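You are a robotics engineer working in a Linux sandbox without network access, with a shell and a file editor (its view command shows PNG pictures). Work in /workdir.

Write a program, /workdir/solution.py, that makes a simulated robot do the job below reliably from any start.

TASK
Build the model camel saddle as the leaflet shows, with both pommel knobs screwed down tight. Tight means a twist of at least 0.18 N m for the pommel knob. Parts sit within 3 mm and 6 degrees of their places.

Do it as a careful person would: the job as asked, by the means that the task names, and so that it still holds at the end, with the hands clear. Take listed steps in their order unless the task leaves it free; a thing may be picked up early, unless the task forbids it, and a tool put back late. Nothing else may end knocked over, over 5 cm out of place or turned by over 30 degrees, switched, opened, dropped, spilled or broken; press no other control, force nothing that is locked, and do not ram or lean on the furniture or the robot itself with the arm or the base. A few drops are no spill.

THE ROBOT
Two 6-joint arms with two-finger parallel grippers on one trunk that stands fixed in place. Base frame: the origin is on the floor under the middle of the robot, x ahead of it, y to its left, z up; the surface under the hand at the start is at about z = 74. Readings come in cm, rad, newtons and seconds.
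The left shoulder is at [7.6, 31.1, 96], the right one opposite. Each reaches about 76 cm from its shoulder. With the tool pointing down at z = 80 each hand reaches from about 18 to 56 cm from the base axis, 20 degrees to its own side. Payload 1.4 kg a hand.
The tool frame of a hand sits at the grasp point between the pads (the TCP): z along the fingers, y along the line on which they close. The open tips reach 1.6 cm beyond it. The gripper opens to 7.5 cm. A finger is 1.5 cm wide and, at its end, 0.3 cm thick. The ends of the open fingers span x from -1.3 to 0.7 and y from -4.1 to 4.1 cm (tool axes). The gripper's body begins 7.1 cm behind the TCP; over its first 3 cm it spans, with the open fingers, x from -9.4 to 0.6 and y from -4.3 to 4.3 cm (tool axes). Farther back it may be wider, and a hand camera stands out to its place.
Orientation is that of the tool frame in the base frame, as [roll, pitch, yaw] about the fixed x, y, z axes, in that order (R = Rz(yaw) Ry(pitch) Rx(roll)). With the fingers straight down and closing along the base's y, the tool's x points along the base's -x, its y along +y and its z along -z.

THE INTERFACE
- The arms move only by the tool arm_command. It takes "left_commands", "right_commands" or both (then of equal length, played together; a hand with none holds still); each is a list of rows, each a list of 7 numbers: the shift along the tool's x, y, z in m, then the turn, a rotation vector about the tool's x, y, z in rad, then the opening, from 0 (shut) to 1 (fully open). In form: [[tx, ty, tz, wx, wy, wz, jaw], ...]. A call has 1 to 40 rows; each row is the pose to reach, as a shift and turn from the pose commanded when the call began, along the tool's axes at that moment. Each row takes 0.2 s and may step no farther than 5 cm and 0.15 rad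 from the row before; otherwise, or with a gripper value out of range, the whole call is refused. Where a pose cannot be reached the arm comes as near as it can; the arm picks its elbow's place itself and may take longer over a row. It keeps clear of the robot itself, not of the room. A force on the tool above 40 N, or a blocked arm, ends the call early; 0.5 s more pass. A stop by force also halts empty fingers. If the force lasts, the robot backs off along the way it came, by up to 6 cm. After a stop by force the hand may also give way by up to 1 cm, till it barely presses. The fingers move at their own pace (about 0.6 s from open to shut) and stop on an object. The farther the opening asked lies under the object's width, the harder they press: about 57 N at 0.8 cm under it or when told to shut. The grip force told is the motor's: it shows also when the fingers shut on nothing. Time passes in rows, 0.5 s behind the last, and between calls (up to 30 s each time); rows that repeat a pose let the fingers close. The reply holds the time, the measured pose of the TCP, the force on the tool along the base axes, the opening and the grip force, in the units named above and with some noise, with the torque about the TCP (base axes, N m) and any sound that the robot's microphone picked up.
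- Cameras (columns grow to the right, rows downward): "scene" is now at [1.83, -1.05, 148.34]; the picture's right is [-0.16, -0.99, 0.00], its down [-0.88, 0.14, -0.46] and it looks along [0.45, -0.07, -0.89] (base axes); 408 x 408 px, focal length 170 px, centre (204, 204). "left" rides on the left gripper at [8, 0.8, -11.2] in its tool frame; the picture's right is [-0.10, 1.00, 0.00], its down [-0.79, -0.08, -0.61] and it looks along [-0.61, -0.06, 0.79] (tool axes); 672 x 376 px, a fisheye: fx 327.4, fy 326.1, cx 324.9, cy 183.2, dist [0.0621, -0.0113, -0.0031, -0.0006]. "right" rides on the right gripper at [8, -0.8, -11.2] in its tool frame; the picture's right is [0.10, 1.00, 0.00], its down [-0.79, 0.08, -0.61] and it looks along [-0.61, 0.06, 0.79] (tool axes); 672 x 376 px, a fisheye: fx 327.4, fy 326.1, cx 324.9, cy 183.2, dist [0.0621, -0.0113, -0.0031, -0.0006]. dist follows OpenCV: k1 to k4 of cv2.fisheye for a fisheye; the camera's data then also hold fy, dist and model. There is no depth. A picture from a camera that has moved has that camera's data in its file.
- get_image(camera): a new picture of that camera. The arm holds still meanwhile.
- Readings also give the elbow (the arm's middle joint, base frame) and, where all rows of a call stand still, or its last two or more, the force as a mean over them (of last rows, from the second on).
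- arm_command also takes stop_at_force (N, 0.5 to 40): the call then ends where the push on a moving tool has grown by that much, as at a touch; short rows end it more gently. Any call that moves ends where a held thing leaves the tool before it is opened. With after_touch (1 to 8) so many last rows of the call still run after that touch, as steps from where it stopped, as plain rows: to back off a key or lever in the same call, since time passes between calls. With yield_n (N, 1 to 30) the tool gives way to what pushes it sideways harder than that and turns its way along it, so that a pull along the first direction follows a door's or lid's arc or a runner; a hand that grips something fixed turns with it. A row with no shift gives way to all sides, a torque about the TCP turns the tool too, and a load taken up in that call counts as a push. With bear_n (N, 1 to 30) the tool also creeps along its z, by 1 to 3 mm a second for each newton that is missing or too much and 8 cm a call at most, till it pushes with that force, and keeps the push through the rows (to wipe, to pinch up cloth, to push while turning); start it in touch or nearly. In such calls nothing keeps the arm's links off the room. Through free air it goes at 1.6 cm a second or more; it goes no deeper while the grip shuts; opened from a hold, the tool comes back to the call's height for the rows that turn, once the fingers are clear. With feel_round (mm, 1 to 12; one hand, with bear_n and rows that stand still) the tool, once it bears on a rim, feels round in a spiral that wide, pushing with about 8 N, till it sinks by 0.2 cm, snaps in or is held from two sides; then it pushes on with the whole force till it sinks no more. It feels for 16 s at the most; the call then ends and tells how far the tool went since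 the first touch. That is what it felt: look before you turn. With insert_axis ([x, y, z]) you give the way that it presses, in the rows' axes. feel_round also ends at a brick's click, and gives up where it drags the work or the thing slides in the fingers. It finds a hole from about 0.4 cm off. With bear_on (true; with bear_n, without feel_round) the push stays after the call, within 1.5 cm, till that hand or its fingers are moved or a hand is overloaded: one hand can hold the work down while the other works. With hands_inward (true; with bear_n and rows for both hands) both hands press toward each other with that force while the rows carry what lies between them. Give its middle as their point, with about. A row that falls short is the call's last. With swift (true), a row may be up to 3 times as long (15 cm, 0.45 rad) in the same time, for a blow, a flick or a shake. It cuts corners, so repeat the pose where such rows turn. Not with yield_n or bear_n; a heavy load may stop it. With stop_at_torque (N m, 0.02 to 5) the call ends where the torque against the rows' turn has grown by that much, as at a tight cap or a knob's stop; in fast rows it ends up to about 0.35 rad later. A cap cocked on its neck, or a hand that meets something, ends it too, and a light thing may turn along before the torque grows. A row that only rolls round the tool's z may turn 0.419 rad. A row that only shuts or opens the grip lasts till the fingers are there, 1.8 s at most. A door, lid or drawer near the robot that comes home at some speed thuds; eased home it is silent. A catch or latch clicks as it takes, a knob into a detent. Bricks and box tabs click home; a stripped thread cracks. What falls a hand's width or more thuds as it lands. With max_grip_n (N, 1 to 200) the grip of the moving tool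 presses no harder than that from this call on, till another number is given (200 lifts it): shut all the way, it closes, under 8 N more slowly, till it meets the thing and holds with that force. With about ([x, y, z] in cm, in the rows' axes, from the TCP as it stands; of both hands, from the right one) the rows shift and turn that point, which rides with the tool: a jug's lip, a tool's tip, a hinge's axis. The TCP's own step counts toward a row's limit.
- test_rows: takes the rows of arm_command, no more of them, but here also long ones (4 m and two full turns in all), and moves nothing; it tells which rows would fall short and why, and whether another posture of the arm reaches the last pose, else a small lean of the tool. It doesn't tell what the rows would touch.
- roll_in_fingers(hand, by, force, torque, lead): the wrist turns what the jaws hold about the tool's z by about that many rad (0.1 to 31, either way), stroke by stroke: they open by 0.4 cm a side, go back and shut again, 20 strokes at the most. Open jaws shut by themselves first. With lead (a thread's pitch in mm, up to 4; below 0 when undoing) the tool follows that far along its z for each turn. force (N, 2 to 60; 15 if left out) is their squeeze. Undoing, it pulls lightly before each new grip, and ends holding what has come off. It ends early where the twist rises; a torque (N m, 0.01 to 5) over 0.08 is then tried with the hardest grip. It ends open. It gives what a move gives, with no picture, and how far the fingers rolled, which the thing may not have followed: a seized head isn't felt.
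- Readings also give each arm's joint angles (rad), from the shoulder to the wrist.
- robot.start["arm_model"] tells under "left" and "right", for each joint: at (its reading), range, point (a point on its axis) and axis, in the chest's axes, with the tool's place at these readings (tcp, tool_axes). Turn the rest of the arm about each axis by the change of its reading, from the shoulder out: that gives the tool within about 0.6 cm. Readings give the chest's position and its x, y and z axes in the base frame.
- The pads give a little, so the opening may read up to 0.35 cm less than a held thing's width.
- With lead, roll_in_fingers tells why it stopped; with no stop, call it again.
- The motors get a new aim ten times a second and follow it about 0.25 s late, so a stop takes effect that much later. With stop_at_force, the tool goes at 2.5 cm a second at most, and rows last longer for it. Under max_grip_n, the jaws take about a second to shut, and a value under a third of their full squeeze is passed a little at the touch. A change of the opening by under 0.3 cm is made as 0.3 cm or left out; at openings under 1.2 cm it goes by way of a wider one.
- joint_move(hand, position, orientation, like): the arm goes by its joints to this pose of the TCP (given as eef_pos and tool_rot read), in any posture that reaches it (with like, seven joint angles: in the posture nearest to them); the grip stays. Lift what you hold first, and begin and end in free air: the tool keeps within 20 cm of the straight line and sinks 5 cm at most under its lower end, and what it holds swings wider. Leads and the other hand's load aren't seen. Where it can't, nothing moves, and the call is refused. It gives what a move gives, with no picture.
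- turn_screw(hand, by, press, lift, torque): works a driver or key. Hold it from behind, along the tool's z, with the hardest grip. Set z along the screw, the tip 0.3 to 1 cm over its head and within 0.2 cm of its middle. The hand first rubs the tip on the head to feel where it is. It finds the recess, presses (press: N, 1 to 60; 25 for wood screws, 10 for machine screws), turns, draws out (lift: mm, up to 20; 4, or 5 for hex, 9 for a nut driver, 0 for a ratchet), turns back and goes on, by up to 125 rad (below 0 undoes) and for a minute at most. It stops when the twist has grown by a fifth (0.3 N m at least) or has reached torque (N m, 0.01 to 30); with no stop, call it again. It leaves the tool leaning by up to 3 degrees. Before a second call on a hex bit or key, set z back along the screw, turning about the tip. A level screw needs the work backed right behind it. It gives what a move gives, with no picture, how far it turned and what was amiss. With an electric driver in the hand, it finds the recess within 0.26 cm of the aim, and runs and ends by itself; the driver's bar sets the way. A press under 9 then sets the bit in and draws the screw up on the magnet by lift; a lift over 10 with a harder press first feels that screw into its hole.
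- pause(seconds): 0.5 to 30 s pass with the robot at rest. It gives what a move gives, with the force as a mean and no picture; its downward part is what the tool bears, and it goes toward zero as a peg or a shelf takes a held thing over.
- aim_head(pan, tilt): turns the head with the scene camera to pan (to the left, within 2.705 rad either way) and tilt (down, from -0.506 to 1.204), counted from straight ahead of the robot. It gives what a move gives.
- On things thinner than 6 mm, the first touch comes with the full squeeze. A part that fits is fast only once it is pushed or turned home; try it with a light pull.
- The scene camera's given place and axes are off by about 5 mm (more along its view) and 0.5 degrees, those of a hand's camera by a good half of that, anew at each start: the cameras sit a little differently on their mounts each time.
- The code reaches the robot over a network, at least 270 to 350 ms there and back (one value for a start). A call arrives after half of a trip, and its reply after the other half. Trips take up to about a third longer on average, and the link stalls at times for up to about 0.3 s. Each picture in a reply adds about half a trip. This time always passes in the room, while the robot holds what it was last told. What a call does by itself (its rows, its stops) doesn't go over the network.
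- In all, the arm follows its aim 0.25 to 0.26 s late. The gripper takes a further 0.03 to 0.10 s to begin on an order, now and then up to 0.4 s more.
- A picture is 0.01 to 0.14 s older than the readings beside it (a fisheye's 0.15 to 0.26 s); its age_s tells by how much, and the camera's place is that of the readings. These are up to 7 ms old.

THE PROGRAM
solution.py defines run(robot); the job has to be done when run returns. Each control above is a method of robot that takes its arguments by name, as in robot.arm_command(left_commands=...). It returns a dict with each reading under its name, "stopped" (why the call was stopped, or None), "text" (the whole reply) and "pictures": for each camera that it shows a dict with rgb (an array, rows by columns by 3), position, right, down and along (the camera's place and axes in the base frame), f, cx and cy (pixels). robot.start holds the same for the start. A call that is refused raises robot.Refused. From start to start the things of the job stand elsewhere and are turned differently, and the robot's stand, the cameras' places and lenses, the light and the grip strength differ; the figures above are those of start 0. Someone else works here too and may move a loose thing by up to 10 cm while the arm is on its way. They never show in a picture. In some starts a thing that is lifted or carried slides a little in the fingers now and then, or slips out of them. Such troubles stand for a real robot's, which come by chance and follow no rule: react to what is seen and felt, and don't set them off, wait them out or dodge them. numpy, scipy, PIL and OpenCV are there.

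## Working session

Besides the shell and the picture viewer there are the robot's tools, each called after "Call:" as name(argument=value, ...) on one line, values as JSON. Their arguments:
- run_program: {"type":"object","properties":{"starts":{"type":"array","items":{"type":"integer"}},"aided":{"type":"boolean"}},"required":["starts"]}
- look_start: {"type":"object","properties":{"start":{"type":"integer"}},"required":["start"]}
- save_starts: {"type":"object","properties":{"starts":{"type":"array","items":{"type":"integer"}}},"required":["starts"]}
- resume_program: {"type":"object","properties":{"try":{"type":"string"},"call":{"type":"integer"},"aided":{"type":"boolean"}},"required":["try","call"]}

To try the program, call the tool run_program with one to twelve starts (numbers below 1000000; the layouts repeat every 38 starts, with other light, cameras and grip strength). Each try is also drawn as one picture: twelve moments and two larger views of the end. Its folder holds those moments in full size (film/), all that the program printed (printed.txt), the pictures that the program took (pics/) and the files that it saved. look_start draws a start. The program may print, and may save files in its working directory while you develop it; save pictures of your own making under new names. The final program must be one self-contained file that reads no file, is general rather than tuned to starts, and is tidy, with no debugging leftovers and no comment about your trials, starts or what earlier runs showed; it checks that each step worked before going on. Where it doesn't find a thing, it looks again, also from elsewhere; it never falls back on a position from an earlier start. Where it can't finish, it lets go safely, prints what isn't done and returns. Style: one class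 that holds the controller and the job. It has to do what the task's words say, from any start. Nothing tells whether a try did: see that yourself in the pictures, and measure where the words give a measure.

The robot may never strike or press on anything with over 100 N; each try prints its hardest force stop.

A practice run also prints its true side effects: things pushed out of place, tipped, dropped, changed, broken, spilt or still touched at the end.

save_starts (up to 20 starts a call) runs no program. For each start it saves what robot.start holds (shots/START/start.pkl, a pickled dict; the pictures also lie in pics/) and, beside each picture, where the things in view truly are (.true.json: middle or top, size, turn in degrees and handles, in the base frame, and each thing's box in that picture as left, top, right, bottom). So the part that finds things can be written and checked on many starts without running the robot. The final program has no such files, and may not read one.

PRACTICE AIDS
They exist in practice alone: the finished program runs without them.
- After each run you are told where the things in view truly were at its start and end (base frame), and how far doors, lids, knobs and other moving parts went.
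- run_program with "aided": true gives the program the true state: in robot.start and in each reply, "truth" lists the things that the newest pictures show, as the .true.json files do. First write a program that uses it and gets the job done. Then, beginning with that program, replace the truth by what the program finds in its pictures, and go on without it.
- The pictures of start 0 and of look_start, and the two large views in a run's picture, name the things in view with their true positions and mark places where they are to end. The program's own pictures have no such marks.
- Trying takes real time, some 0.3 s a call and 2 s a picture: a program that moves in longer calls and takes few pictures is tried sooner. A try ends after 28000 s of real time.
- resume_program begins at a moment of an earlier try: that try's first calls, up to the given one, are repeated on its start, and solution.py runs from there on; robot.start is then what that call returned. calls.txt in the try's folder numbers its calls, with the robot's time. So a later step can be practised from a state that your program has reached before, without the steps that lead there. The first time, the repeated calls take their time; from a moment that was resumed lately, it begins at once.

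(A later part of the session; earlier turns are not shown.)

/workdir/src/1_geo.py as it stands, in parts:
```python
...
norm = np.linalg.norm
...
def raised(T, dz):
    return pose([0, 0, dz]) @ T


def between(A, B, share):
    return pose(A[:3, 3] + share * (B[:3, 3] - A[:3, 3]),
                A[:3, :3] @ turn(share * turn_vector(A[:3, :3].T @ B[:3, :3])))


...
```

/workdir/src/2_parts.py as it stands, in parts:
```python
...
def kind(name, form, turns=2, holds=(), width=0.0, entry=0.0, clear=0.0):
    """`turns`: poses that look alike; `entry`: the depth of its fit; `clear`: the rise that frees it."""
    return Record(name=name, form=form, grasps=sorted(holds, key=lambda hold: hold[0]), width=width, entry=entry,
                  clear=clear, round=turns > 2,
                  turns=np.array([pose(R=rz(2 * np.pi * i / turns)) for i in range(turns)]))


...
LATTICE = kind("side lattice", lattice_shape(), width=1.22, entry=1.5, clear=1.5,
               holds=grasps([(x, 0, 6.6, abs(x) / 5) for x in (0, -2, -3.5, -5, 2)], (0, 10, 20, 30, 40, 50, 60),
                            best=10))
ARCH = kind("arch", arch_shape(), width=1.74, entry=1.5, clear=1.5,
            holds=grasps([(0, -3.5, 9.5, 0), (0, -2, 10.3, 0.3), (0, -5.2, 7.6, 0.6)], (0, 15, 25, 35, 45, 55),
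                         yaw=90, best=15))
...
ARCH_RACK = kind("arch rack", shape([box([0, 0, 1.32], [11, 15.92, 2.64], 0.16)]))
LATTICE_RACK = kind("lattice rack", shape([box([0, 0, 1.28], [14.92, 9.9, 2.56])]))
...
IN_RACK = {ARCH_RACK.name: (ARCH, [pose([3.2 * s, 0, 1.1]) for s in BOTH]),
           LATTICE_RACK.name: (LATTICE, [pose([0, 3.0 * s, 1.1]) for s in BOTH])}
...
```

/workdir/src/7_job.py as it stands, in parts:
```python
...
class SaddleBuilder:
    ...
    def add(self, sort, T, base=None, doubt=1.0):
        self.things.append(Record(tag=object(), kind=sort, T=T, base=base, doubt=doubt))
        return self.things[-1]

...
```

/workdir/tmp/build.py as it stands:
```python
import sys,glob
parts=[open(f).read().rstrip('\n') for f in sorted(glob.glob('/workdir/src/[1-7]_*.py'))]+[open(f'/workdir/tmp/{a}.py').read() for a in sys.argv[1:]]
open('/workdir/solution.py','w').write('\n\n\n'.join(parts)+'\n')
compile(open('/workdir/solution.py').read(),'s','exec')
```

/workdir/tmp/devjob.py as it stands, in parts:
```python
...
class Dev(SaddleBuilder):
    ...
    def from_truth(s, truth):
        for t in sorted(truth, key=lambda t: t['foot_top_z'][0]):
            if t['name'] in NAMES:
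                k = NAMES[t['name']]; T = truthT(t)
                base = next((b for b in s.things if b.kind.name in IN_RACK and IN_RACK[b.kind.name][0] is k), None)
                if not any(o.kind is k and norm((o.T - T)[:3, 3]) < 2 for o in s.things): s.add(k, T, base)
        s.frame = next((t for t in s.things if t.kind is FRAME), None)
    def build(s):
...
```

View /workdir/runs/007_start0/film.png

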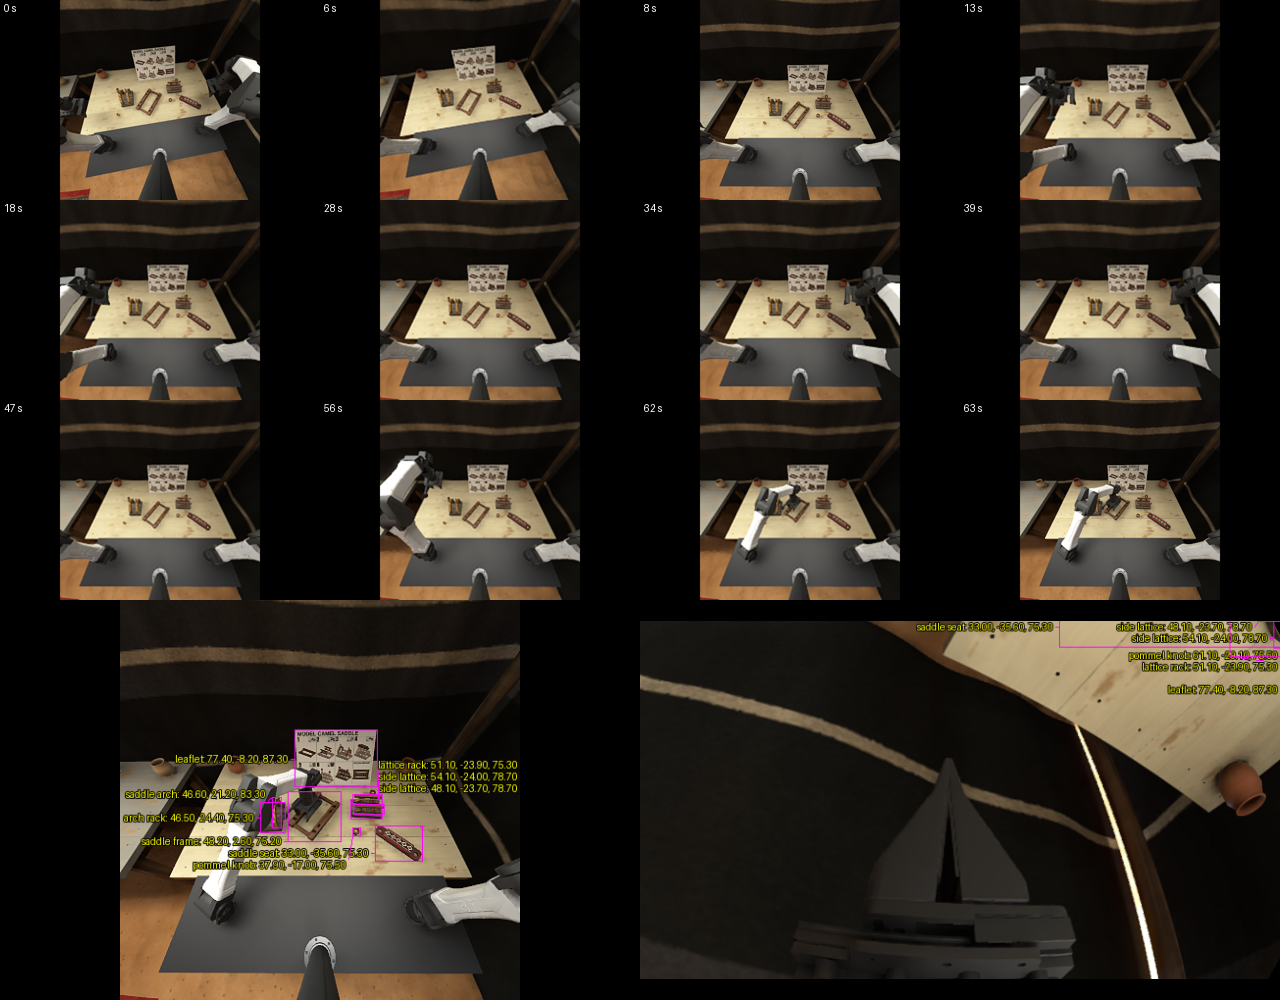

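```bash
cd /workdir && head -50 runs/007_start0/printed.txt | cut -c1-200; ls runs/007_start0/pics | tr '\n' ' '
```

```text
[1]   send left 12 miss [ 0.04 -0.02 -0.23 -0.24  0.37 -0.31] F [-0.5, 0.2, 0.4] w 7.49 
[2]   send right 12 miss [-0.05  0.02 -0.18  0.19  0.17  0.46] F [0.3, 0.1, -1.2] w 7.49 
[5]   send left 12 miss [ 0.15  0.21  0.2  -0.14 -0.02  0.32] F [1.4, -0.4, 0.4] w 7.49 
[6]   send left 3 miss [0. 0. 0. 0. 0. 0.] F [1.1, 1.0, 1.0] w 7.49 
[8]   send left 3 miss [-0.07 -0.05  0.11  0.26 -0.38 -0.08] F [0.2, 0.0, 0.3] w 4.5 
[9] mount [-0.    0.05  0.3  -0.04  0.06 -0.21]
[10]   send left 3 miss [-0.02  0.1  -0.01 -0.05 -0.01  0.03] F [-0.5, 0.3, -0.2] w 0.0 
[11]   match left frame True 0.90 0.89 n149 c3 moved [-0.82 -0.5  -0.92  1.08 -0.53  2.65] 0.0s
[11]   match left arch True 0.66 0.64 n84 c0 moved [-0.08 -0.05  0.02 -0.01  0.01  1.11] 0.0s
[11]   match left arch True 0.73 0.72 n97 c0 moved [-0.03  0.15 -0.02 -0.03 -0.03  1.1 ] 0.0s
[11]   match left side lattice True 0.67 0.59 n58 c1 moved [-0.07  1.05  0.03  0.08 -0.02  0.88] 0.1s
[11]   match left collar True 0.78 0.73 n26 c0 moved [-0.12  0.03 -0.02  0.    0.02  0.01] 0.0s
[12]   send left 9 miss [-0.04  0.13 -0.21  0.06  0.2   0.22] F [-0.7, 1.8, -1.4] w 0.0 
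[13]   match left frame True 0.86 0.84 n171 c4 moved [ 0.65 -0.13  0.51  0.13  0.32 -0.54] 0.0s
[13]   match left seat True 0.84 0.77 n87 c1 moved [-0.2   0.6   0.16  0.08 -0.21  0.65] 0.0s
[13]   match left arch True 0.77 0.73 n50 c1 moved [-0.17  0.3   0.05  0.01  0.05 -0.72] 0.0s
[13]   match left side lattice True 0.64 0.53 n101 c1 moved [-0.1   0.48 -0.   -0.01  0.   -0.  ] 0.1s
[13]   match left arch True 0.79 0.76 n57 c1 moved [-0.17  0.07  0.01 -0.    0.01 -1.28] 0.0s
[13]   match left side lattice True 0.70 0.65 n90 c0 moved [-0.05 -0.06 -0.01  0.    0.01 -0.26] 0.0s
[13]   match left collar True 0.74 0.72 n15 c0 moved [ 0.14 -0.03  0.02 -0.01 -0.02 -0.03] 0.0s
[13]   match left knob True 0.88 0.87 n23 c0 moved [-0.23  0.37 -0.    0.   -0.    0.01] 0.0s
[13] errors [-0.95 -1.74  0.99 -2.13  0.23 -0.92  0.22  0.3  -0.17  0.07  0.   -0.   -0.07  0.19  0.07 -0.09  0.16 -0.01]
[15]   send left 21 miss [ 0.36 -0.15 -0.1   0.14 -0.14  0.01] F [-0.2, -0.6, 0.2] w 0.0 
[16]   send right 12 miss [ 0.25 -0.29  0.12 -0.    0.28 -0.56] F [-1.7, -0.4, -2.1] w 7.49 
[17]   send right 3 miss [ 0.    0.    0.   -0.01 -0.06  0.  ] F [-0.4, 0.4, -0.2] w 7.49 
[19]   send right 3 miss [ 0.    0.    0.04 -0.29 -0.2   0.06] F [0.9, -0.6, 1.4] w 4.5 
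[20] mount [ 0.18 -0.17 -0.07  0.04  0.12  0.13]
[21]   send right 3 miss [ 0.   -0.02  0.    0.11 -0.01 -0.07] F [0.5, 0.1, -0.3] w 0.0 
[22]   match right frame True 0.91 0.91 n194 c1 moved [-0.9  -0.09 -0.58  0.18  0.33 -1.59] 0.0s
[22]   match right side lattice True 0.72 0.62 n144 c1 moved [-0.19 -0.23 -0.12 -0.03  0.15 -1.02] 0.0s
[22]   match right side lattice True 0.70 0.64 n137 c1 moved [-0.17 -0.05 -0.08  0.02  0.1  -0.72] 0.0s
[22]   match right lattice rack True 0.83 0.81 n85 c0 moved [-0.04  0.35  0.01  0.04 -0.   -0.61] 0.0s
[22]   match right knob True 0.89 0.89 n16 c0 moved [-0.31 -0.01  0.   -0.    0.01  0.01] 0.0s
[23]   send right 9 miss [-0.08  0.12 -0.1  -0.25 -0.07 -0.15] F [-0.4, -0.8, -0.3] w 0.0 
[24]   match right frame True 0.90 0.88 n296 c1 moved [-0.04  0.25  0.25 -0.2   0.04  0.14] 0.0s
[24]   match right arch True 0.75 0.70 n67 c0 moved [ 0.13  0.16  0.   -0.02  0.01 -0.46] 0.0s
[24]   match right side lattice True 0.76 0.69 n75 c0 moved [ 0.07 -0.13  0.01 -0.   -0.01  0.24] 0.0s
[24]   match right arch True 0.78 0.75 n85 c0 moved [ 0.05  0.03 -0.   -0.01  0.    0.48] 0.0s
[24]   match right side lattice True 0.73 0.71 n139 c1 moved [-0.12 -0.15 -0.05 -0.02  0.06  0.11] 0.0s
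[24]   match right arch rack True 0.94 0.93 n44 c0 moved [-0.17  0.17 -0.01  0.   -0.01  0.12] 0.0s
[24]   match right collar True 0.77 0.73 n23 c0 moved [ 0.04 -0.19 -0.01 -0.    0.01 -0.01] 0.0s
[24]   match right knob True 0.89 0.82 n9 c0 moved [ 0.12 -0.19 -0.02 -0.01 -0.02  0.03] 0.0s
[24] errors [ 0.   -1.19  0.8  -1.43  0.48  1.    0.16  0.01 -0.11  0.06  0.   -0.01  0.03  0.1  -0.   -0.03 -0.05  0.06]
[25]   send right 20 miss [ 0.12 -0.   -0.04  0.07 -0.04  0.24] F [0.6, -0.7, 1.4] w 0.0 
[25] PICK left frame [40.55  3.35 74.  ] at [-0. -6.  2.] pitch 0 t 47.4
[26]   send left 3 miss [-0.01 -0.05 -0.01 -0.12  0.16 -0.09] F [0.0, -0.4, -2.0] w 5.62 
[28]   send left 37 miss [ 0.01  0.05  0.44  0.17 -0.61  0.27] F [0.2, 0.3, 0.5] w 5.62 
[29]   match left seat True 0.87 0.85 n71 c1 moved [0.36 0.33 0.57 0.61 0.09 0.07] 0.0s
[29]   match left knob True 0.88 0.85 n33 c0 moved [ 0.17  0.03  0.06 -0.04  0.06  0.  ] 0.0s
[29]   match left arch True 0.73 0.66 n82 c9 moved [ 0.14  0.02  0.4  -0.42  0.49  0.28] 0.0s
000_left.json 000_left.png 000_right.json 000_right.png 000_scene.json 000_scene.png 005_scene.json 005_scene.png 009_left.json 009_left.png 011_left.json 011_left.png 014_left.json 014_left.png 016_left.json 016_left.png 023_right.json 023_right.png 025_right.json 025_right.png 027_right.json 027_right.png 030_right.json 030_right.png 037_left.json 037_left.png 040_left.json 040_left.png 
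```

```bash
cd /workdir && python3 - <<'E'
s=open('tmp/devjob.py').read()
s=s.replace('''                base = next((b for b in s.things if b.kind.name in IN_RACK and IN_RACK[b.kind.name][0] is k), None)
                if not any(o.kind is k and norm((o.T - T)[:3, 3]) < 2 for o in s.things): s.add(k, T, base)
''','''                if not any(o.kind is k and norm((o.T - T)[:3, 3]) < 2.5 for o in s.things): s.add(k, T)
        for rack, k in ((ARCH_RACK, ARCH), (LATTICE_RACK, LATTICE)):
            parts = [t for t in s.things if t.kind is k and t.base is None]
            r = next((t for t in s.things if t.kind is rack), None)
            if r is None and len(parts) == 2: r = s.add(rack, raised(between(parts[0].T, parts[1].T, .5), -1.1))
            for t in parts: t.base = r
''')
open('tmp/devjob.py','w').write(s)
E
python3 tmp/build.py devjob data
```

```text
(no output)
```

Call:
run_program(starts=[1,2,3,4,5,6,7,8,9,10,11,13], aided=true)

```text
start 1: the program ran to its end; ended at 62 s after 34 calls; force stops 0; side effects: none; picture: runs/008_start1/film.png
truly, at the start (base frame, cm): saddle frame middle [31.5, 4.6, 75.2], turned -169.0 degrees; saddle arch middle [48.8, 35.7, 83.3], turned -79.0 degrees; side lattice middle [43.1, -20.1, 78.7], turned -94.0 degrees; pommel collar middle [49.6, 8.1, 75.5], turned 131.0 degrees; saddle arch middle [50.0, 29.4, 83.3], turned -79.0 degrees; side lattice middle [49.1, -20.6, 78.7], turned -94.0 degrees; pommel collar middle [29.4, 19.9, 75.5], turned 116.0 degrees; saddle seat middle [28.2, -22.5, 75.3], turned 110.0 degrees; pommel knob middle [47.5, -42.7, 75.5], turned -19.0 degrees; pommel knob middle [48.9, -33.1, 75.5], turned 100.0 degrees; arch rack middle [49.4, 32.6, 75.3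], turned -79.0 degrees; lattice rack middle [46.1, -20.4, 75.3], turned -94.0 degrees; leaflet middle [72.6, 2.7, 87.3], turned -90.0 degrees
truly, at the end (base frame, cm): saddle frame middle [31.5, 4.6, 75.2], turned -169.0 degrees; saddle arch middle [48.8, 35.7, 83.3], turned -79.0 degrees; side lattice middle [43.1, -20.1, 78.7], turned -94.0 degrees; pommel collar middle [49.6, 8.1, 75.5], turned 131.0 degrees; saddle arch middle [50.0, 29.4, 83.3], turned -79.0 degrees; side lattice middle [49.1, -20.6, 78.7], turned -94.0 degrees; saddle seat middle [28.2, -22.5, 75.3], turned 110.0 degrees; pommel knob middle [47.5, -42.7, 75.5], turned -19.0 degrees; pommel knob middle [48.9, -33.1, 75.5], turned 100.0 degrees
[9] mount [ 0.26  0.18 -0.22 -0.21  0.02 -0.01]
[17] errors [ 0.12 -0.5   0.68 -0.34  0.27 -0.22  0.04 -0.03 -0.15  0.04  0.   -0.   -0.14  0.06  0.02 -0.01  0.02 -0.1 ]
[24] mount [ 0.02  0.08 -0.03 -0.01  0.01 -0.02]
[32]   match right arch rack False 0.35 0.24 n194 c6 moved [ 0. -0. -0.  0. -0. -0.] 0.3s
[32]   match right collar False 0.31 0.28 n13 c0 moved [-0.  0.  0. -0.  0. -0.] 0.0s
[32] errors [ 4.49 -0.29  1.54  0.32 -3.81 -5.    1.55 -0.24 -0.03  0.01 -0.14 -0.13  0.13  0.02 -0.01  0.04 -0.13 -0.1 ]

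start 2: the program ran to its end; ended at 60 s after 34 calls; force stops 0; side effects: none; picture: runs/008_start2/film.png
truly, at the start (base frame, cm): saddle frame middle [33.4, 15.8, 75.2], turned -2.0 degrees; saddle arch middle [48.1, 49.2, 83.3], turned -126.0 degrees; side lattice middle [46.6, -2.8, 78.7], turned -79.0 degrees; pommel collar middle [44.2, 28.9, 75.5], turned 40.0 degrees; saddle arch middle [44.3, 44.0, 83.3], turned -126.0 degrees; side lattice middle [52.5, -1.7, 78.7], turned -79.0 degrees; pommel collar middle [25.5, 44.3, 75.5], turned 95.0 degrees; saddle seat middle [29.6, -6.7, 75.3], turned 130.0 degrees; pommel knob middle [47.1, -18.6, 75.5], turned 173.0 degrees; pommel knob middle [63.4, -13.8, 75.5], turned -29.0 degrees; arch rack middle [46.2, 46.6, 75.3], turned -126.0 degrees; leaflet middle [69.9, 13.9, 87.3], turned -92.0 degrees; lattice rack middle [49.5, -2.3, 75.3], turned -79.0 degrees
truly, at the end (base frame, cm): saddle frame middle [33.4, 15.8, 75.2], turned -2.0 degrees; saddle arch middle [48.1, 49.2, 83.3], turned -126.0 degrees; side lattice middle [46.6, -2.8, 78.7], turned -79.0 degrees; pommel collar middle [44.2, 28.9, 75.5], turned 40.0 degrees; saddle arch middle [44.3, 44.0, 83.3], turned -126.0 degrees; side lattice middle [52.5, -1.7, 78.7], turned -79.0 degrees; pommel collar middle [25.5, 44.3, 75.5], turned 95.0 degrees; saddle seat middle [29.6, -6.7, 75.3], turned 130.0 degrees; pommel knob middle [47.1, -18.6, 75.5], turned 173.0 degrees; pommel knob middle [63.4, -13.8, 75.5], turned -29.0 degrees; arch rack middle [46.2, 46.6, 75.3], turned -126.0 degrees
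[9] mount [ 0.1  -0.11  0.38 -0.04  0.15  0.11]
[17] errors [ 0.25 -0.52  0.45  0.39 -0.22  1.17 -0.08 -0.06 -0.24 -0.05 -0.    0.02 -0.1   0.06  0.06  0.06 -0.01 -0.03]
[24] mount [ 0.07  0.2  -0.61 -0.05 -0.05  0.13]
[32] errors [-0.16  1.49 -0.04  0.24  0.74 -2.81 -0.65 -0.73 -0.13 -0.12  0.01  0.18  0.11 -0.07 -0.13  0.12 -0.03  0.04]

start 3: the program ran to its end; ended at 62 s after 35 calls; force stops 0; side effects: none; picture: runs/008_start3/film.png
truly, at the start (base frame, cm): saddle frame middle [33.5, -0.8, 75.2], turned 2.0 degrees; saddle arch middle [47.8, 22.3, 83.3], turned -98.0 degrees; side lattice middle [47.2, -21.7, 78.7], turned -80.0 degrees; pommel collar middle [31.9, 33.3, 75.5], turned 143.0 degrees; saddle arch middle [47.0, 16.0, 83.3], turned -98.0 degrees; side lattice middle [53.1, -20.6, 78.7], turned -80.0 degrees; pommel collar middle [39.5, 34.7, 75.5], turned -151.0 degrees; saddle seat middle [24.7, -24.2, 75.3], turned -122.0 degrees; pommel knob middle [35.1, -39.1, 75.5], turned -45.0 degrees; pommel knob middle [38.6, -30.4, 75.5], turned 58.0 degrees; arch rack middle [47.4, 19.2, 75.3], turned -98.0 degrees; leaflet middle [70.2, 8.5, 87.3], turned -96.0 degrees; lattice rack middle [50.2, -21.2, 75.3], turned -80.0 degrees
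truly, at the end (base frame, cm): saddle frame middle [33.5, -0.8, 75.2], turned 2.0 degrees; saddle arch middle [47.8, 22.3, 83.3], turned -98.0 degrees; side lattice middle [47.2, -21.7, 78.7], turned -80.0 degrees; pommel collar middle [31.9, 33.3, 75.5], turned 143.0 degrees; saddle arch middle [47.0, 16.0, 83.3], turned -98.0 degrees; side lattice middle [53.1, -20.6, 78.7], turned -80.0 degrees; pommel collar middle [39.5, 34.7, 75.5], turned -151.0 degrees; saddle seat middle [24.7, -24.2, 75.3], turned -122.0 degrees; pommel knob middle [35.1, -39.1, 75.5], turned -45.0 degrees; pommel knob middle [38.6, -30.4, 75.5], turned 58.0 degrees
[10] mount [ 0.03 -0.21 -0.28 -0.   -0.04 -0.15]
[18] errors [ 1.38 -1.23  1.53 -0.37 -2.1  -0.83  1.54  0.55 -0.01  0.07 -0.05  0.03 -0.45  0.14 -0.   -0.02 -0.24 -0.36]
[25] mount [ 0.19  0.02  0.45 -0.07 -0.08 -0.14]
[33] errors [-2.68 -0.94  1.19 -0.09  2.9   1.85  1.1   0.04 -0.31 -0.37 -0.07  0.09  0.42  0.07  0.08  0.23  0.6  -0.21]

start 4: the program ran to its end; ended at 61 s after 34 calls; force stops 0; side effects: none; picture: runs/008_start4/film.png
truly, at the start (base frame, cm): saddle frame middle [41.8, 6.1, 75.2], turned -73.0 degrees; saddle arch middle [47.0, 39.9, 83.3], turned -108.0 degrees; side lattice middle [45.1, -18.1, 78.7], turned -90.0 degrees; pommel collar middle [47.7, 49.1, 75.5], turned -79.0 degrees; saddle arch middle [45.0, 33.8, 83.3], turned -108.0 degrees; side lattice middle [51.1, -18.1, 78.7], turned -90.0 degrees; pommel collar middle [27.5, 7.3, 75.5], turned 144.0 degrees; saddle seat middle [29.9, -25.7, 75.3], turned -24.0 degrees; pommel knob middle [31.3, -36.4, 75.5], turned 66.0 degrees; pommel knob middle [61.2, -16.2, 75.5], turned 62.0 degrees; lattice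 rack middle [48.1, -18.1, 75.3], turned -90.0 degrees; arch rack middle [46.0, 36.8, 75.3], turned -108.0 degrees
truly, at the end (base frame, cm): saddle frame middle [41.8, 6.1, 75.2], turned -73.0 degrees; saddle arch middle [47.0, 39.9, 83.3], turned -108.0 degrees; side lattice middle [45.1, -18.1, 78.7], turned -90.0 degrees; pommel collar middle [47.7, 49.1, 75.5], turned -79.0 degrees; saddle arch middle [45.0, 33.8, 83.3], turned -108.0 degrees; side lattice middle [51.1, -18.1, 78.7], turned -90.0 degrees; pommel collar middle [27.5, 7.3, 75.5], turned 144.0 degrees; saddle seat middle [29.9, -25.7, 75.3], turned -24.0 degrees; pommel knob middle [31.3, -36.4, 75.5], turned 66.0 degrees; pommel knob middle [61.2, -16.2, 75.5], turned 62.0 degrees; arch rack middle [46.0, 36.8, 75.3], turned -108.0 degrees
[9] mount [ 0.21  0.05  0.03 -0.24  0.25  0.15]
[11]   match left arch rack False 0.39 0.37 n224 c6 moved [ 0.  0.  0. -0. -0. -0.] 0.3s
[11]   match left knob False 0.46 0.27 n19 c1 moved [-0. -0.  0. -0. -0. -0.] 0.0s
[17] errors [ 3.22 -0.89  0.5  -1.62 -3.01 -3.89 -1.1  -0.2  -0.16 -0.62 -0.26  0.29  0.26 -0.11  0.    0.27 -0.76  0.65]
[24] mount [ 0.07  0.03 -0.17  0.04  0.13 -0.04]
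[32] errors [ 0.07 -1.01  1.78 -1.78 -0.   -1.32  0.21  0.04 -0.08 -0.09  0.01  0.01  0.06  0.03 -0.01  0.04 -0.07  0.04]

start 5: the program ran to its end; ended at 68 s after 34 calls; force stops 0; side effects: none; picture: runs/008_start5/film.png
truly, at the start (base frame, cm): saddle frame middle [57.9, -3.3, 75.2], turned 56.0 degrees; saddle arch middle [77.2, 13.1, 83.3], turned -137.0 degrees; side lattice middle [39.1, -25.6, 78.7], turned -159.0 degrees; pommel collar middle [41.4, 4.5, 75.5], turned 102.0 degrees; saddle arch middle [72.5, 8.7, 83.3], turned -137.0 degrees; side lattice middle [41.3, -31.2, 78.7], turned -159.0 degrees; pommel collar middle [48.6, 20.3, 75.5], turned 137.0 degrees; saddle seat middle [25.0, -23.0, 75.3], turned 30.0 degrees; pommel knob middle [33.6, -3.6, 75.5], turned 21.0 degrees; pommel knob middle [28.4, -36.8, 75.5], turned -81.0 degrees; lattice rack middle [40.2, -28.4, 75.3], turned -159.0 degrees
truly, at the end (base frame, cm): saddle frame middle [57.9, -3.3, 75.2], turned 56.0 degrees; saddle arch middle [77.2, 13.1, 83.3], turned -137.0 degrees; side lattice middle [39.1, -25.6, 78.7], turned -159.0 degrees; pommel collar middle [41.4, 4.5, 75.5], turned 102.0 degrees; saddle arch middle [72.5, 8.7, 83.3], turned -137.0 degrees; side lattice middle [41.3, -31.2, 78.7], turned -159.0 degrees; pommel collar middle [48.6, 20.3, 75.5], turned 137.0 degrees; saddle seat middle [25.0, -23.0, 75.3], turned 30.0 degrees; pommel knob middle [33.6, -3.6, 75.5], turned 21.0 degrees; pommel knob middle [28.4, -36.8, 75.5], turned -81.0 degrees; clay pot middle [40.3, -64.4, 78.6], turned -135.0 degrees; lattice rack middle [40.2, -28.4, 75.3], turned -159.0 degrees
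[9] mount [ 0.06  0.21  0.32  0.1   0.02 -0.06]
[13]   match left frame False 0.54 0.35 n231 c22 moved [ 0.  0. -0.  0. -0. -0.] 0.1s
[13]   match left lattice rack False 0.46 0.33 n253 c12 moved [-0.  0. -0.  0. -0.  0.] 0.3s
[13]   match left knob False 0.47 0.32 n10 c0 moved [ 0.  0.  0.  0. -0.  0.] 0.0s
[15]   match left frame False 0.57 0.33 n262 c28 moved [0. 0. 0. 0. 0. 0.] 0.2s
[15]   match left arch rack False 0.22 0.19 n205 c1 moved [-0. -0. -0.  0. -0.  0.] 0.3s
[15]   match left knob False 0.28 0.26 n18 c0 moved [-0.  0.  0. -0.  0.  0.] 0.0s
[17]   match left frame False 0.48 0.33 n193 c2 moved [0. 0. 0. 0. 0. 0.] 0.1s
[17]   match left lattice rack False 0.34 0.31 n102 c2 moved [ 0.  0. -0.  0.  0.  0.] 0.3s
[17] errors [-0.97 -0.76  3.32 -2.1  -0.02  1.79  0.1   0.05  0.18  0.62  0.03  0.1  -0.42  0.07 -0.14 -0.24  0.47 -0.6 ]
[24] mount [ 0.13 -0.27 -0.18  0.02  0.05 -0.15]
[32] errors [-1.75  3.94 -2.26 -1.33  2.61  2.75  1.51 -1.18 -0.26 -0.39  0.02 -0.07 -0.03  0.02 -0.11  0.26 -0.06  0.31]

start 6: the program ran to its end; ended at 58 s after 34 calls; force stops 0; side effects: none; picture: runs/008_start6/film.png
truly, at the start (base frame, cm): saddle frame middle [48.3, 16.2, 75.2], turned 95.0 degrees; saddle arch middle [46.7, 42.1, 83.3], turned -85.0 degrees; side lattice middle [45.5, -8.1, 78.7], turned -92.0 degrees; pommel collar middle [22.9, 12.8, 75.5], turned 114.0 degrees; saddle arch middle [47.3, 35.7, 83.3], turned -85.0 degrees; side lattice middle [51.5, -8.3, 78.7], turned -92.0 degrees; pommel collar middle [27.3, 45.7, 75.5], turned -105.0 degrees; saddle seat middle [31.5, -26.6, 75.3], turned -149.0 degrees; pommel knob middle [21.8, 4.2, 75.5], turned -89.0 degrees; pommel knob middle [27.0, -1.4, 75.5], turned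 -94.0 degrees; arch rack middle [47.0, 38.9, 75.3], turned -85.0 degrees; lattice rack middle [48.5, -8.2, 75.3], turned -92.0 degrees; leaflet middle [72.4, 22.5, 87.3], turned -90.0 degrees
truly, at the end (base frame, cm): saddle frame middle [48.3, 16.2, 75.2], turned 95.0 degrees; saddle arch middle [46.7, 42.1, 83.3], turned -85.0 degrees; side lattice middle [45.5, -8.1, 78.7], turned -92.0 degrees; pommel collar middle [22.9, 12.8, 75.5], turned 114.0 degrees; saddle arch middle [47.3, 35.7, 83.3], turned -85.0 degrees; side lattice middle [51.5, -8.3, 78.7], turned -92.0 degrees; pommel collar middle [27.3, 45.7, 75.5], turned -105.0 degrees; saddle seat middle [31.5, -26.6, 75.3], turned -149.0 degrees; pommel knob middle [21.8, 4.2, 75.5], turned -89.0 degrees; pommel knob middle [27.0, -1.4, 75.5], turned -94.0 degrees; arch rack middle [47.0, 38.9, 75.3], turned -85.0 degrees
[9] mount [-0.14  0.16  0.17 -0.1   0.04  0.11]
[17] errors [-0.85 -2.09  1.7  -1.81  2.48  1.02  0.79  0.46 -0.16  0.01 -0.16 -0.01 -0.13  0.12  0.08 -0.07  0.19 -0.05]
[24] mount [ 0.03  0.22 -0.01 -0.2  -0.01 -0.13]
[32] errors [ 0.39  0.02  0.09  0.78 -1.28  0.38 -0.14 -0.46  0.02 -0.02 -0.15  0.08  0.14 -0.05 -0.09  0.06 -0.2   0.4 ]

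start 7: the program ran to its end; ended at 59 s after 34 calls; force stops 0; side effects: none; picture: runs/008_start7/film.png
truly, at the start (base frame, cm): saddle frame middle [38.4, 21.1, 75.2], turned 0.0 degrees; saddle arch middle [41.7, 41.8, 83.3], turned -99.0 degrees; side lattice middle [41.7, -6.0, 78.7], turned -99.0 degrees; pommel collar middle [21.4, 23.5, 75.5], turned -38.0 degrees; saddle arch middle [40.8, 35.5, 83.3], turned -99.0 degrees; side lattice middle [47.6, -7.0, 78.7], turned -99.0 degrees; pommel collar middle [22.4, 42.5, 75.5], turned -48.0 degrees; saddle seat middle [23.7, -12.2, 75.3], turned -76.0 degrees; pommel knob middle [48.8, -22.0, 75.5], turned -75.0 degrees; pommel knob middle [69.7, -5.1, 75.5], turned -4.0 degrees; arch rack middle [41.2, 38.7, 75.3], turned -99.0 degrees; lattice rack middle [44.7, -6.5, 75.3], turned -99.0 degrees
truly, at the end (base frame, cm): saddle frame middle [38.4, 21.1, 75.2], turned 0.0 degrees; saddle arch middle [41.7, 41.8, 83.3], turned -99.0 degrees; side lattice middle [41.7, -6.0, 78.7], turned -99.0 degrees; pommel collar middle [21.4, 23.5, 75.5], turned -38.0 degrees; saddle arch middle [40.8, 35.5, 83.3], turned -99.0 degrees; side lattice middle [47.6, -7.0, 78.7], turned -99.0 degrees; pommel collar middle [22.4, 42.5, 75.5], turned -48.0 degrees; saddle seat middle [23.7, -12.2, 75.3], turned -76.0 degrees; pommel knob middle [48.8, -22.0, 75.5], turned -75.0 degrees; pommel knob middle [69.7, -5.1, 75.5], turned -4.0 degrees; arch rack middle [41.2, 38.7, 75.3], turned -99.0 degrees
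[9] mount [-0.01  0.07 -0.11  0.11  0.22  0.27]
[17] errors [ 0.25 -2.21  1.77 -1.38 -0.34  0.3   0.69  0.33 -0.3  -0.03  0.03  0.01 -0.12  0.05  0.14  0.    0.06 -0.02]
[24] mount [ 0.13  0.17 -0.6  -0.09  0.09 -0.11]
[32] errors [ 0.09  1.64  0.5  -1.99  0.88 -2.01 -0.28 -0.65 -0.07  0.06  0.02  0.    0.04  0.01 -0.11  0.03  0.01 -0.06]

start 8: the program ran to its end; ended at 60 s after 34 calls; force stops 0; side effects: none; picture: runs/008_start8/film.png
truly, at the start (base frame, cm): saddle frame middle [39.6, 2.9, 75.2], turned 158.0 degrees; saddle arch middle [47.0, 31.0, 83.3], turned -72.0 degrees; side lattice middle [42.2, -27.2, 78.7], turned -99.0 degrees; pommel collar middle [18.8, 17.9, 75.5], turned 37.0 degrees; saddle arch middle [48.9, 24.9, 83.3], turned -72.0 degrees; side lattice middle [48.1, -28.1, 78.7], turned -99.0 degrees; pommel collar middle [33.8, 27.2, 75.5], turned 60.0 degrees; saddle seat middle [29.9, -24.0, 75.3], turned 118.0 degrees; pommel knob middle [58.0, -32.1, 75.5], turned -157.0 degrees; pommel knob middle [52.4, -43.4, 75.5], turned 22.0 degrees; arch rack middle [47.9, 28.0, 75.3], turned -72.0 degrees; lattice rack middle [45.2, -27.7, 75.3], turned -99.0 degrees; leaflet middle [69.3, -4.2, 87.3], turned -90.0 degrees
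truly, at the end (base frame, cm): saddle frame middle [39.6, 2.9, 75.2], turned 158.0 degrees; saddle arch middle [47.0, 31.0, 83.3], turned -72.0 degrees; side lattice middle [42.2, -27.2, 78.7], turned -99.0 degrees; pommel collar middle [18.8, 17.9, 75.5], turned 37.0 degrees; saddle arch middle [48.9, 24.9, 83.3], turned -72.0 degrees; side lattice middle [48.1, -28.1, 78.7], turned -99.0 degrees; pommel collar middle [33.8, 27.2, 75.5], turned 60.0 degrees; saddle seat middle [29.9, -24.0, 75.3], turned 118.0 degrees; pommel knob middle [58.0, -32.1, 75.5], turned -157.0 degrees; pommel knob middle [52.4, -43.4, 75.5], turned 22.0 degrees
[9] mount [-0.09 -0.29  0.22  0.09  0.07 -0.14]
[17] errors [-1.09 -1.23  0.76 -1.16  2.65  0.34  0.47  0.26 -0.13  0.02 -0.1  -0.   -0.1   0.11  0.05 -0.04  0.16 -0.14]
[24] mount [ 0.27 -0.16 -0.19  0.18  0.18  0.09]
[32] errors [ 0.11 -1.26  0.53 -0.4   0.49 -0.03  0.17 -0.04 -0.18 -0.14  0.    0.01 -0.    0.    0.04  0.08 -0.08  0.21]

start 9: the program ran to its end; ended at 60 s after 34 calls; force stops 0; side effects: none; picture: runs/008_start9/film.png
truly, at the start (base frame, cm): saddle frame middle [47.7, 18.3, 75.2], turned -167.0 degrees; saddle arch middle [48.1, 46.6, 83.3], turned -105.0 degrees; side lattice middle [56.4, -8.0, 78.7], turned -107.0 degrees; pommel collar middle [34.3, 46.5, 75.5], turned 165.0 degrees; saddle arch middle [46.4, 40.4, 83.3], turned -105.0 degrees; side lattice middle [62.1, -9.7, 78.7], turned -107.0 degrees; pommel collar middle [31.4, 38.2, 75.5], turned 5.0 degrees; saddle seat middle [40.8, -25.5, 75.3], turned -114.0 degrees; pommel knob middle [51.5, -23.5, 75.5], turned 30.0 degrees; pommel knob middle [45.2, 4.0, 75.5], turned -9.0 degrees; arch rack middle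 [47.2, 43.5, 75.3], turned -105.0 degrees
truly, at the end (base frame, cm): saddle frame middle [47.7, 18.3, 75.2], turned -167.0 degrees; saddle arch middle [48.1, 46.6, 83.3], turned -105.0 degrees; side lattice middle [56.4, -8.0, 78.7], turned -107.0 degrees; pommel collar middle [34.3, 46.5, 75.5], turned 165.0 degrees; saddle arch middle [46.4, 40.4, 83.3], turned -105.0 degrees; side lattice middle [62.1, -9.7, 78.7], turned -107.0 degrees; pommel collar middle [31.4, 38.2, 75.5], turned 5.0 degrees; saddle seat middle [40.8, -25.5, 75.3], turned -114.0 degrees; pommel knob middle [51.5, -23.5, 75.5], turned 30.0 degrees; pommel knob middle [45.2, 4.0, 75.5], turned -9.0 degrees; arch rack middle [47.2, 43.5, 75.3], turned -105.0 degrees
[9] mount [-0.07  0.32 -0.61 -0.13  0.   -0.08]
[17] errors [-2.37  5.4  -3.85 -0.25  1.36  1.93  0.1  -0.94 -0.26  0.13 -0.06 -0.08 -0.16  0.41 -0.1  -0.04  0.25  0.06]
[24] mount [ 0.09 -0.15 -0.16  0.08  0.   -0.24]
[32] errors [-0.19  0.77  0.1   1.15 -0.53 -1.08 -1.05 -0.46 -0.23 -0.67  0.02 -0.01  0.08  0.07 -0.07  0.37  0.21 -0.29]

start 10: the program ran to its end; ended at 60 s after 35 calls; force stops 0; side effects: none; picture: runs/008_start10/film.png
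truly, at the start (base frame, cm): saddle frame middle [33.7, -2.3, 75.2], turned -173.0 degrees; saddle arch middle [45.1, 20.4, 83.3], turned -66.0 degrees; side lattice middle [53.0, -19.6, 78.7], turned -97.0 degrees; pommel collar middle [37.5, 34.4, 75.5], turned -153.0 degrees; saddle arch middle [47.7, 14.6, 83.3], turned -66.0 degrees; side lattice middle [58.9, -20.4, 78.7], turned -97.0 degrees; pommel collar middle [23.7, 16.4, 75.5], turned 58.0 degrees; saddle seat middle [37.6, -23.5, 75.3], turned -29.0 degrees; pommel knob middle [38.8, -35.6, 75.5], turned 38.0 degrees; pommel knob middle [65.7, -40.4, 75.5], turned 77.0 degrees; arch rack middle [46.4, 17.5, 75.3], turned -66.0 degrees; lattice rack middle [56.0, -20.0, 75.3], turned -97.0 degrees
truly, at the end (base frame, cm): saddle frame middle [33.7, -2.3, 75.2], turned -173.0 degrees; saddle arch middle [45.1, 20.4, 83.3], turned -66.0 degrees; side lattice middle [53.0, -19.6, 78.7], turned -97.0 degrees; saddle arch middle [47.7, 14.6, 83.3], turned -66.0 degrees; side lattice middle [58.9, -20.4, 78.7], turned -97.0 degrees; saddle seat middle [37.6, -23.5, 75.3], turned -29.0 degrees; pommel knob middle [38.8, -35.6, 75.5], turned 38.0 degrees; pommel knob middle [65.7, -40.4, 75.5], turned 77.0 degrees
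[10] mount [-0.17  0.31  0.23 -0.06 -0.02  0.11]
[18] errors [ 0.08 -0.18 -0.25  1.02  0.16 -0.28 -0.2  -0.19 -0.18 -0.11  0.   -0.   -0.1   0.05  0.03  0.07 -0.04 -0.14]
[25] mount [ 0.24  0.14 -0.87 -0.05  0.04  0.19]
[33] errors [ 0.39  1.89 -0.55  0.91 -1.32 -3.06 -0.63 -0.96 -0.01 -0.44 -0.05  0.09 -0.04 -0.12 -0.19  0.24  0.05 -0.19]

start 11: the program ran to its end; ended at 59 s after 34 calls; force stops 0; side effects: none; picture: runs/008_start11/film.png
truly, at the start (base frame, cm): saddle frame middle [34.2, 17.3, 75.2], turned -165.0 degrees; saddle arch middle [47.4, 39.7, 83.3], turned -87.0 degrees; side lattice middle [41.7, -14.4, 78.7], turned -90.0 degrees; pommel collar middle [28.2, 31.4, 75.5], turned 44.0 degrees; saddle arch middle [47.7, 33.3, 83.3], turned -87.0 degrees; side lattice middle [47.7, -14.4, 78.7], turned -90.0 degrees; pommel collar middle [54.9, 18.7, 75.5], turned 170.0 degrees; saddle seat middle [34.1, -35.6, 75.3], turned -114.0 degrees; pommel knob middle [31.9, -9.3, 75.5], turned -172.0 degrees; pommel knob middle [45.9, 1.9, 75.5], turned -98.0 degrees; arch rack middle [47.5, 36.5, 75.3], turned -87.0 degrees; lattice rack middle [44.7, -14.4, 75.3], turned -90.0 degrees
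truly, at the end (base frame, cm): saddle frame middle [34.2, 17.3, 75.2], turned -165.0 degrees; saddle arch middle [47.4, 39.7, 83.3], turned -87.0 degrees; side lattice middle [41.7, -14.4, 78.7], turned -90.0 degrees; pommel collar middle [28.2, 31.4, 75.5], turned 44.0 degrees; saddle arch middle [47.7, 33.3, 83.3], turned -87.0 degrees; side lattice middle [47.7, -14.4, 78.7], turned -90.0 degrees; pommel collar middle [54.9, 18.7, 75.5], turned 170.0 degrees; saddle seat middle [34.1, -35.6, 75.3], turned -114.0 degrees; pommel knob middle [31.9, -9.3, 75.5], turned -172.0 degrees; pommel knob middle [45.9, 1.9, 75.5], turned -98.0 degrees; arch rack middle [47.5, 36.5, 75.3], turned -87.0 degrees
[9] mount [ 0.26 -0.01 -0.16  0.03  0.2   0.23]
[15]   match left seat False 0.45 0.19 n77 c3 moved [-0.  0.  0. -0. -0. -0.] 0.1s
[17] errors [-1.04  4.7  -3.51 -0.96  0.59 -0.14 -0.21 -1.15 -0.27 -0.32 -0.04  0.03  0.14  0.12 -0.06  0.18  0.25 -0.34]
[24] mount [-0.2   0.   -0.2  -0.02 -0.11 -0.15]
[32] errors [-0.42 -1.79  2.38 -2.04  0.9  -1.15  0.23  0.75 -0.13  0.11 -0.1   0.1  -0.    0.16  0.02 -0.09  0.38 -0.66]

start 13: the program ran to its end; ended at 63 s after 34 calls; force stops 0; side effects: none; picture: runs/008_start13/film.png
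truly, at the start (base frame, cm): saddle frame middle [36.5, -0.5, 75.2], turned -44.0 degrees; saddle arch middle [29.4, 37.7, 83.3], turned -43.0 degrees; side lattice middle [67.5, -6.0, 78.7], turned -26.0 degrees; pommel collar middle [41.4, 27.5, 75.5], turned 174.0 degrees; saddle arch middle [34.1, 33.3, 83.3], turned -43.0 degrees; side lattice middle [70.1, -0.6, 78.7], turned -26.0 degrees; pommel collar middle [38.8, 21.7, 75.5], turned -32.0 degrees; saddle seat middle [60.0, -14.4, 75.3], turned -44.0 degrees; pommel knob middle [42.4, -18.0, 75.5], turned 111.0 degrees; pommel knob middle [50.2, 15.3, 75.5], turned -165.0 degrees; arch rack middle [31.8, 35.5, 75.3], turned -43.0 degrees; leaflet middle [61.6, 39.5, 87.3], turned -49.0 degrees
truly, at the end (base frame, cm): saddle frame middle [36.5, -0.5, 75.2], turned -44.0 degrees; saddle arch middle [29.4, 37.7, 83.3], turned -43.0 degrees; side lattice middle [67.5, -6.0, 78.7], turned -26.0 degrees; pommel collar middle [41.4, 27.5, 75.5], turned 174.0 degrees; saddle arch middle [34.1, 33.3, 83.3], turned -43.0 degrees; side lattice middle [70.1, -0.6, 78.7], turned -26.0 degrees; pommel collar middle [38.8, 21.7, 75.5], turned -32.0 degrees; saddle seat middle [60.0, -14.4, 75.3], turned -44.0 degrees; pommel knob middle [42.4, -18.0, 75.5], turned 111.0 degrees; pommel knob middle [50.2, 15.3, 75.5], turned -165.0 degrees; clay pot middle [34.6, 72.8, 78.6], turned -45.0 degrees; arch rack middle [31.8, 35.5, 75.3], turned -43.0 degrees
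[9] mount [ 0.13 -0.16 -0.01  0.2   0.22 -0.09]
[11]   match left lattice rack False 0.43 0.39 n181 c6 moved [ 0. -0. -0.  0. -0. -0.] 0.3s
[11]   match left collar False 0.09 0.07 n26 c0 moved [ 0.  0.  0. -0.  0. -0.] 0.0s
[17]   match left knob False 0.11 0.10 n16 c0 moved [ 0. -0.  0. -0. -0.  0.] 0.0s
[17] errors [ 1.99 -2.71  1.34 -0.08 -1.   -0.91 -1.06  0.14 -0.28  0.42 -0.03  0.   -0.02  0.04  0.02 -0.13 -0.25 -0.03]
[24] mount [-0.09  0.18 -0.31 -0.18 -0.03 -0.15]
[32] errors [-0.49  0.86 -0.03  0.52  0.94 -1.63 -0.32 -0.54 -0.16 -0.06  0.04  0.07  0.06  0.01 -0.06  0.09  0.03  0.03]
```

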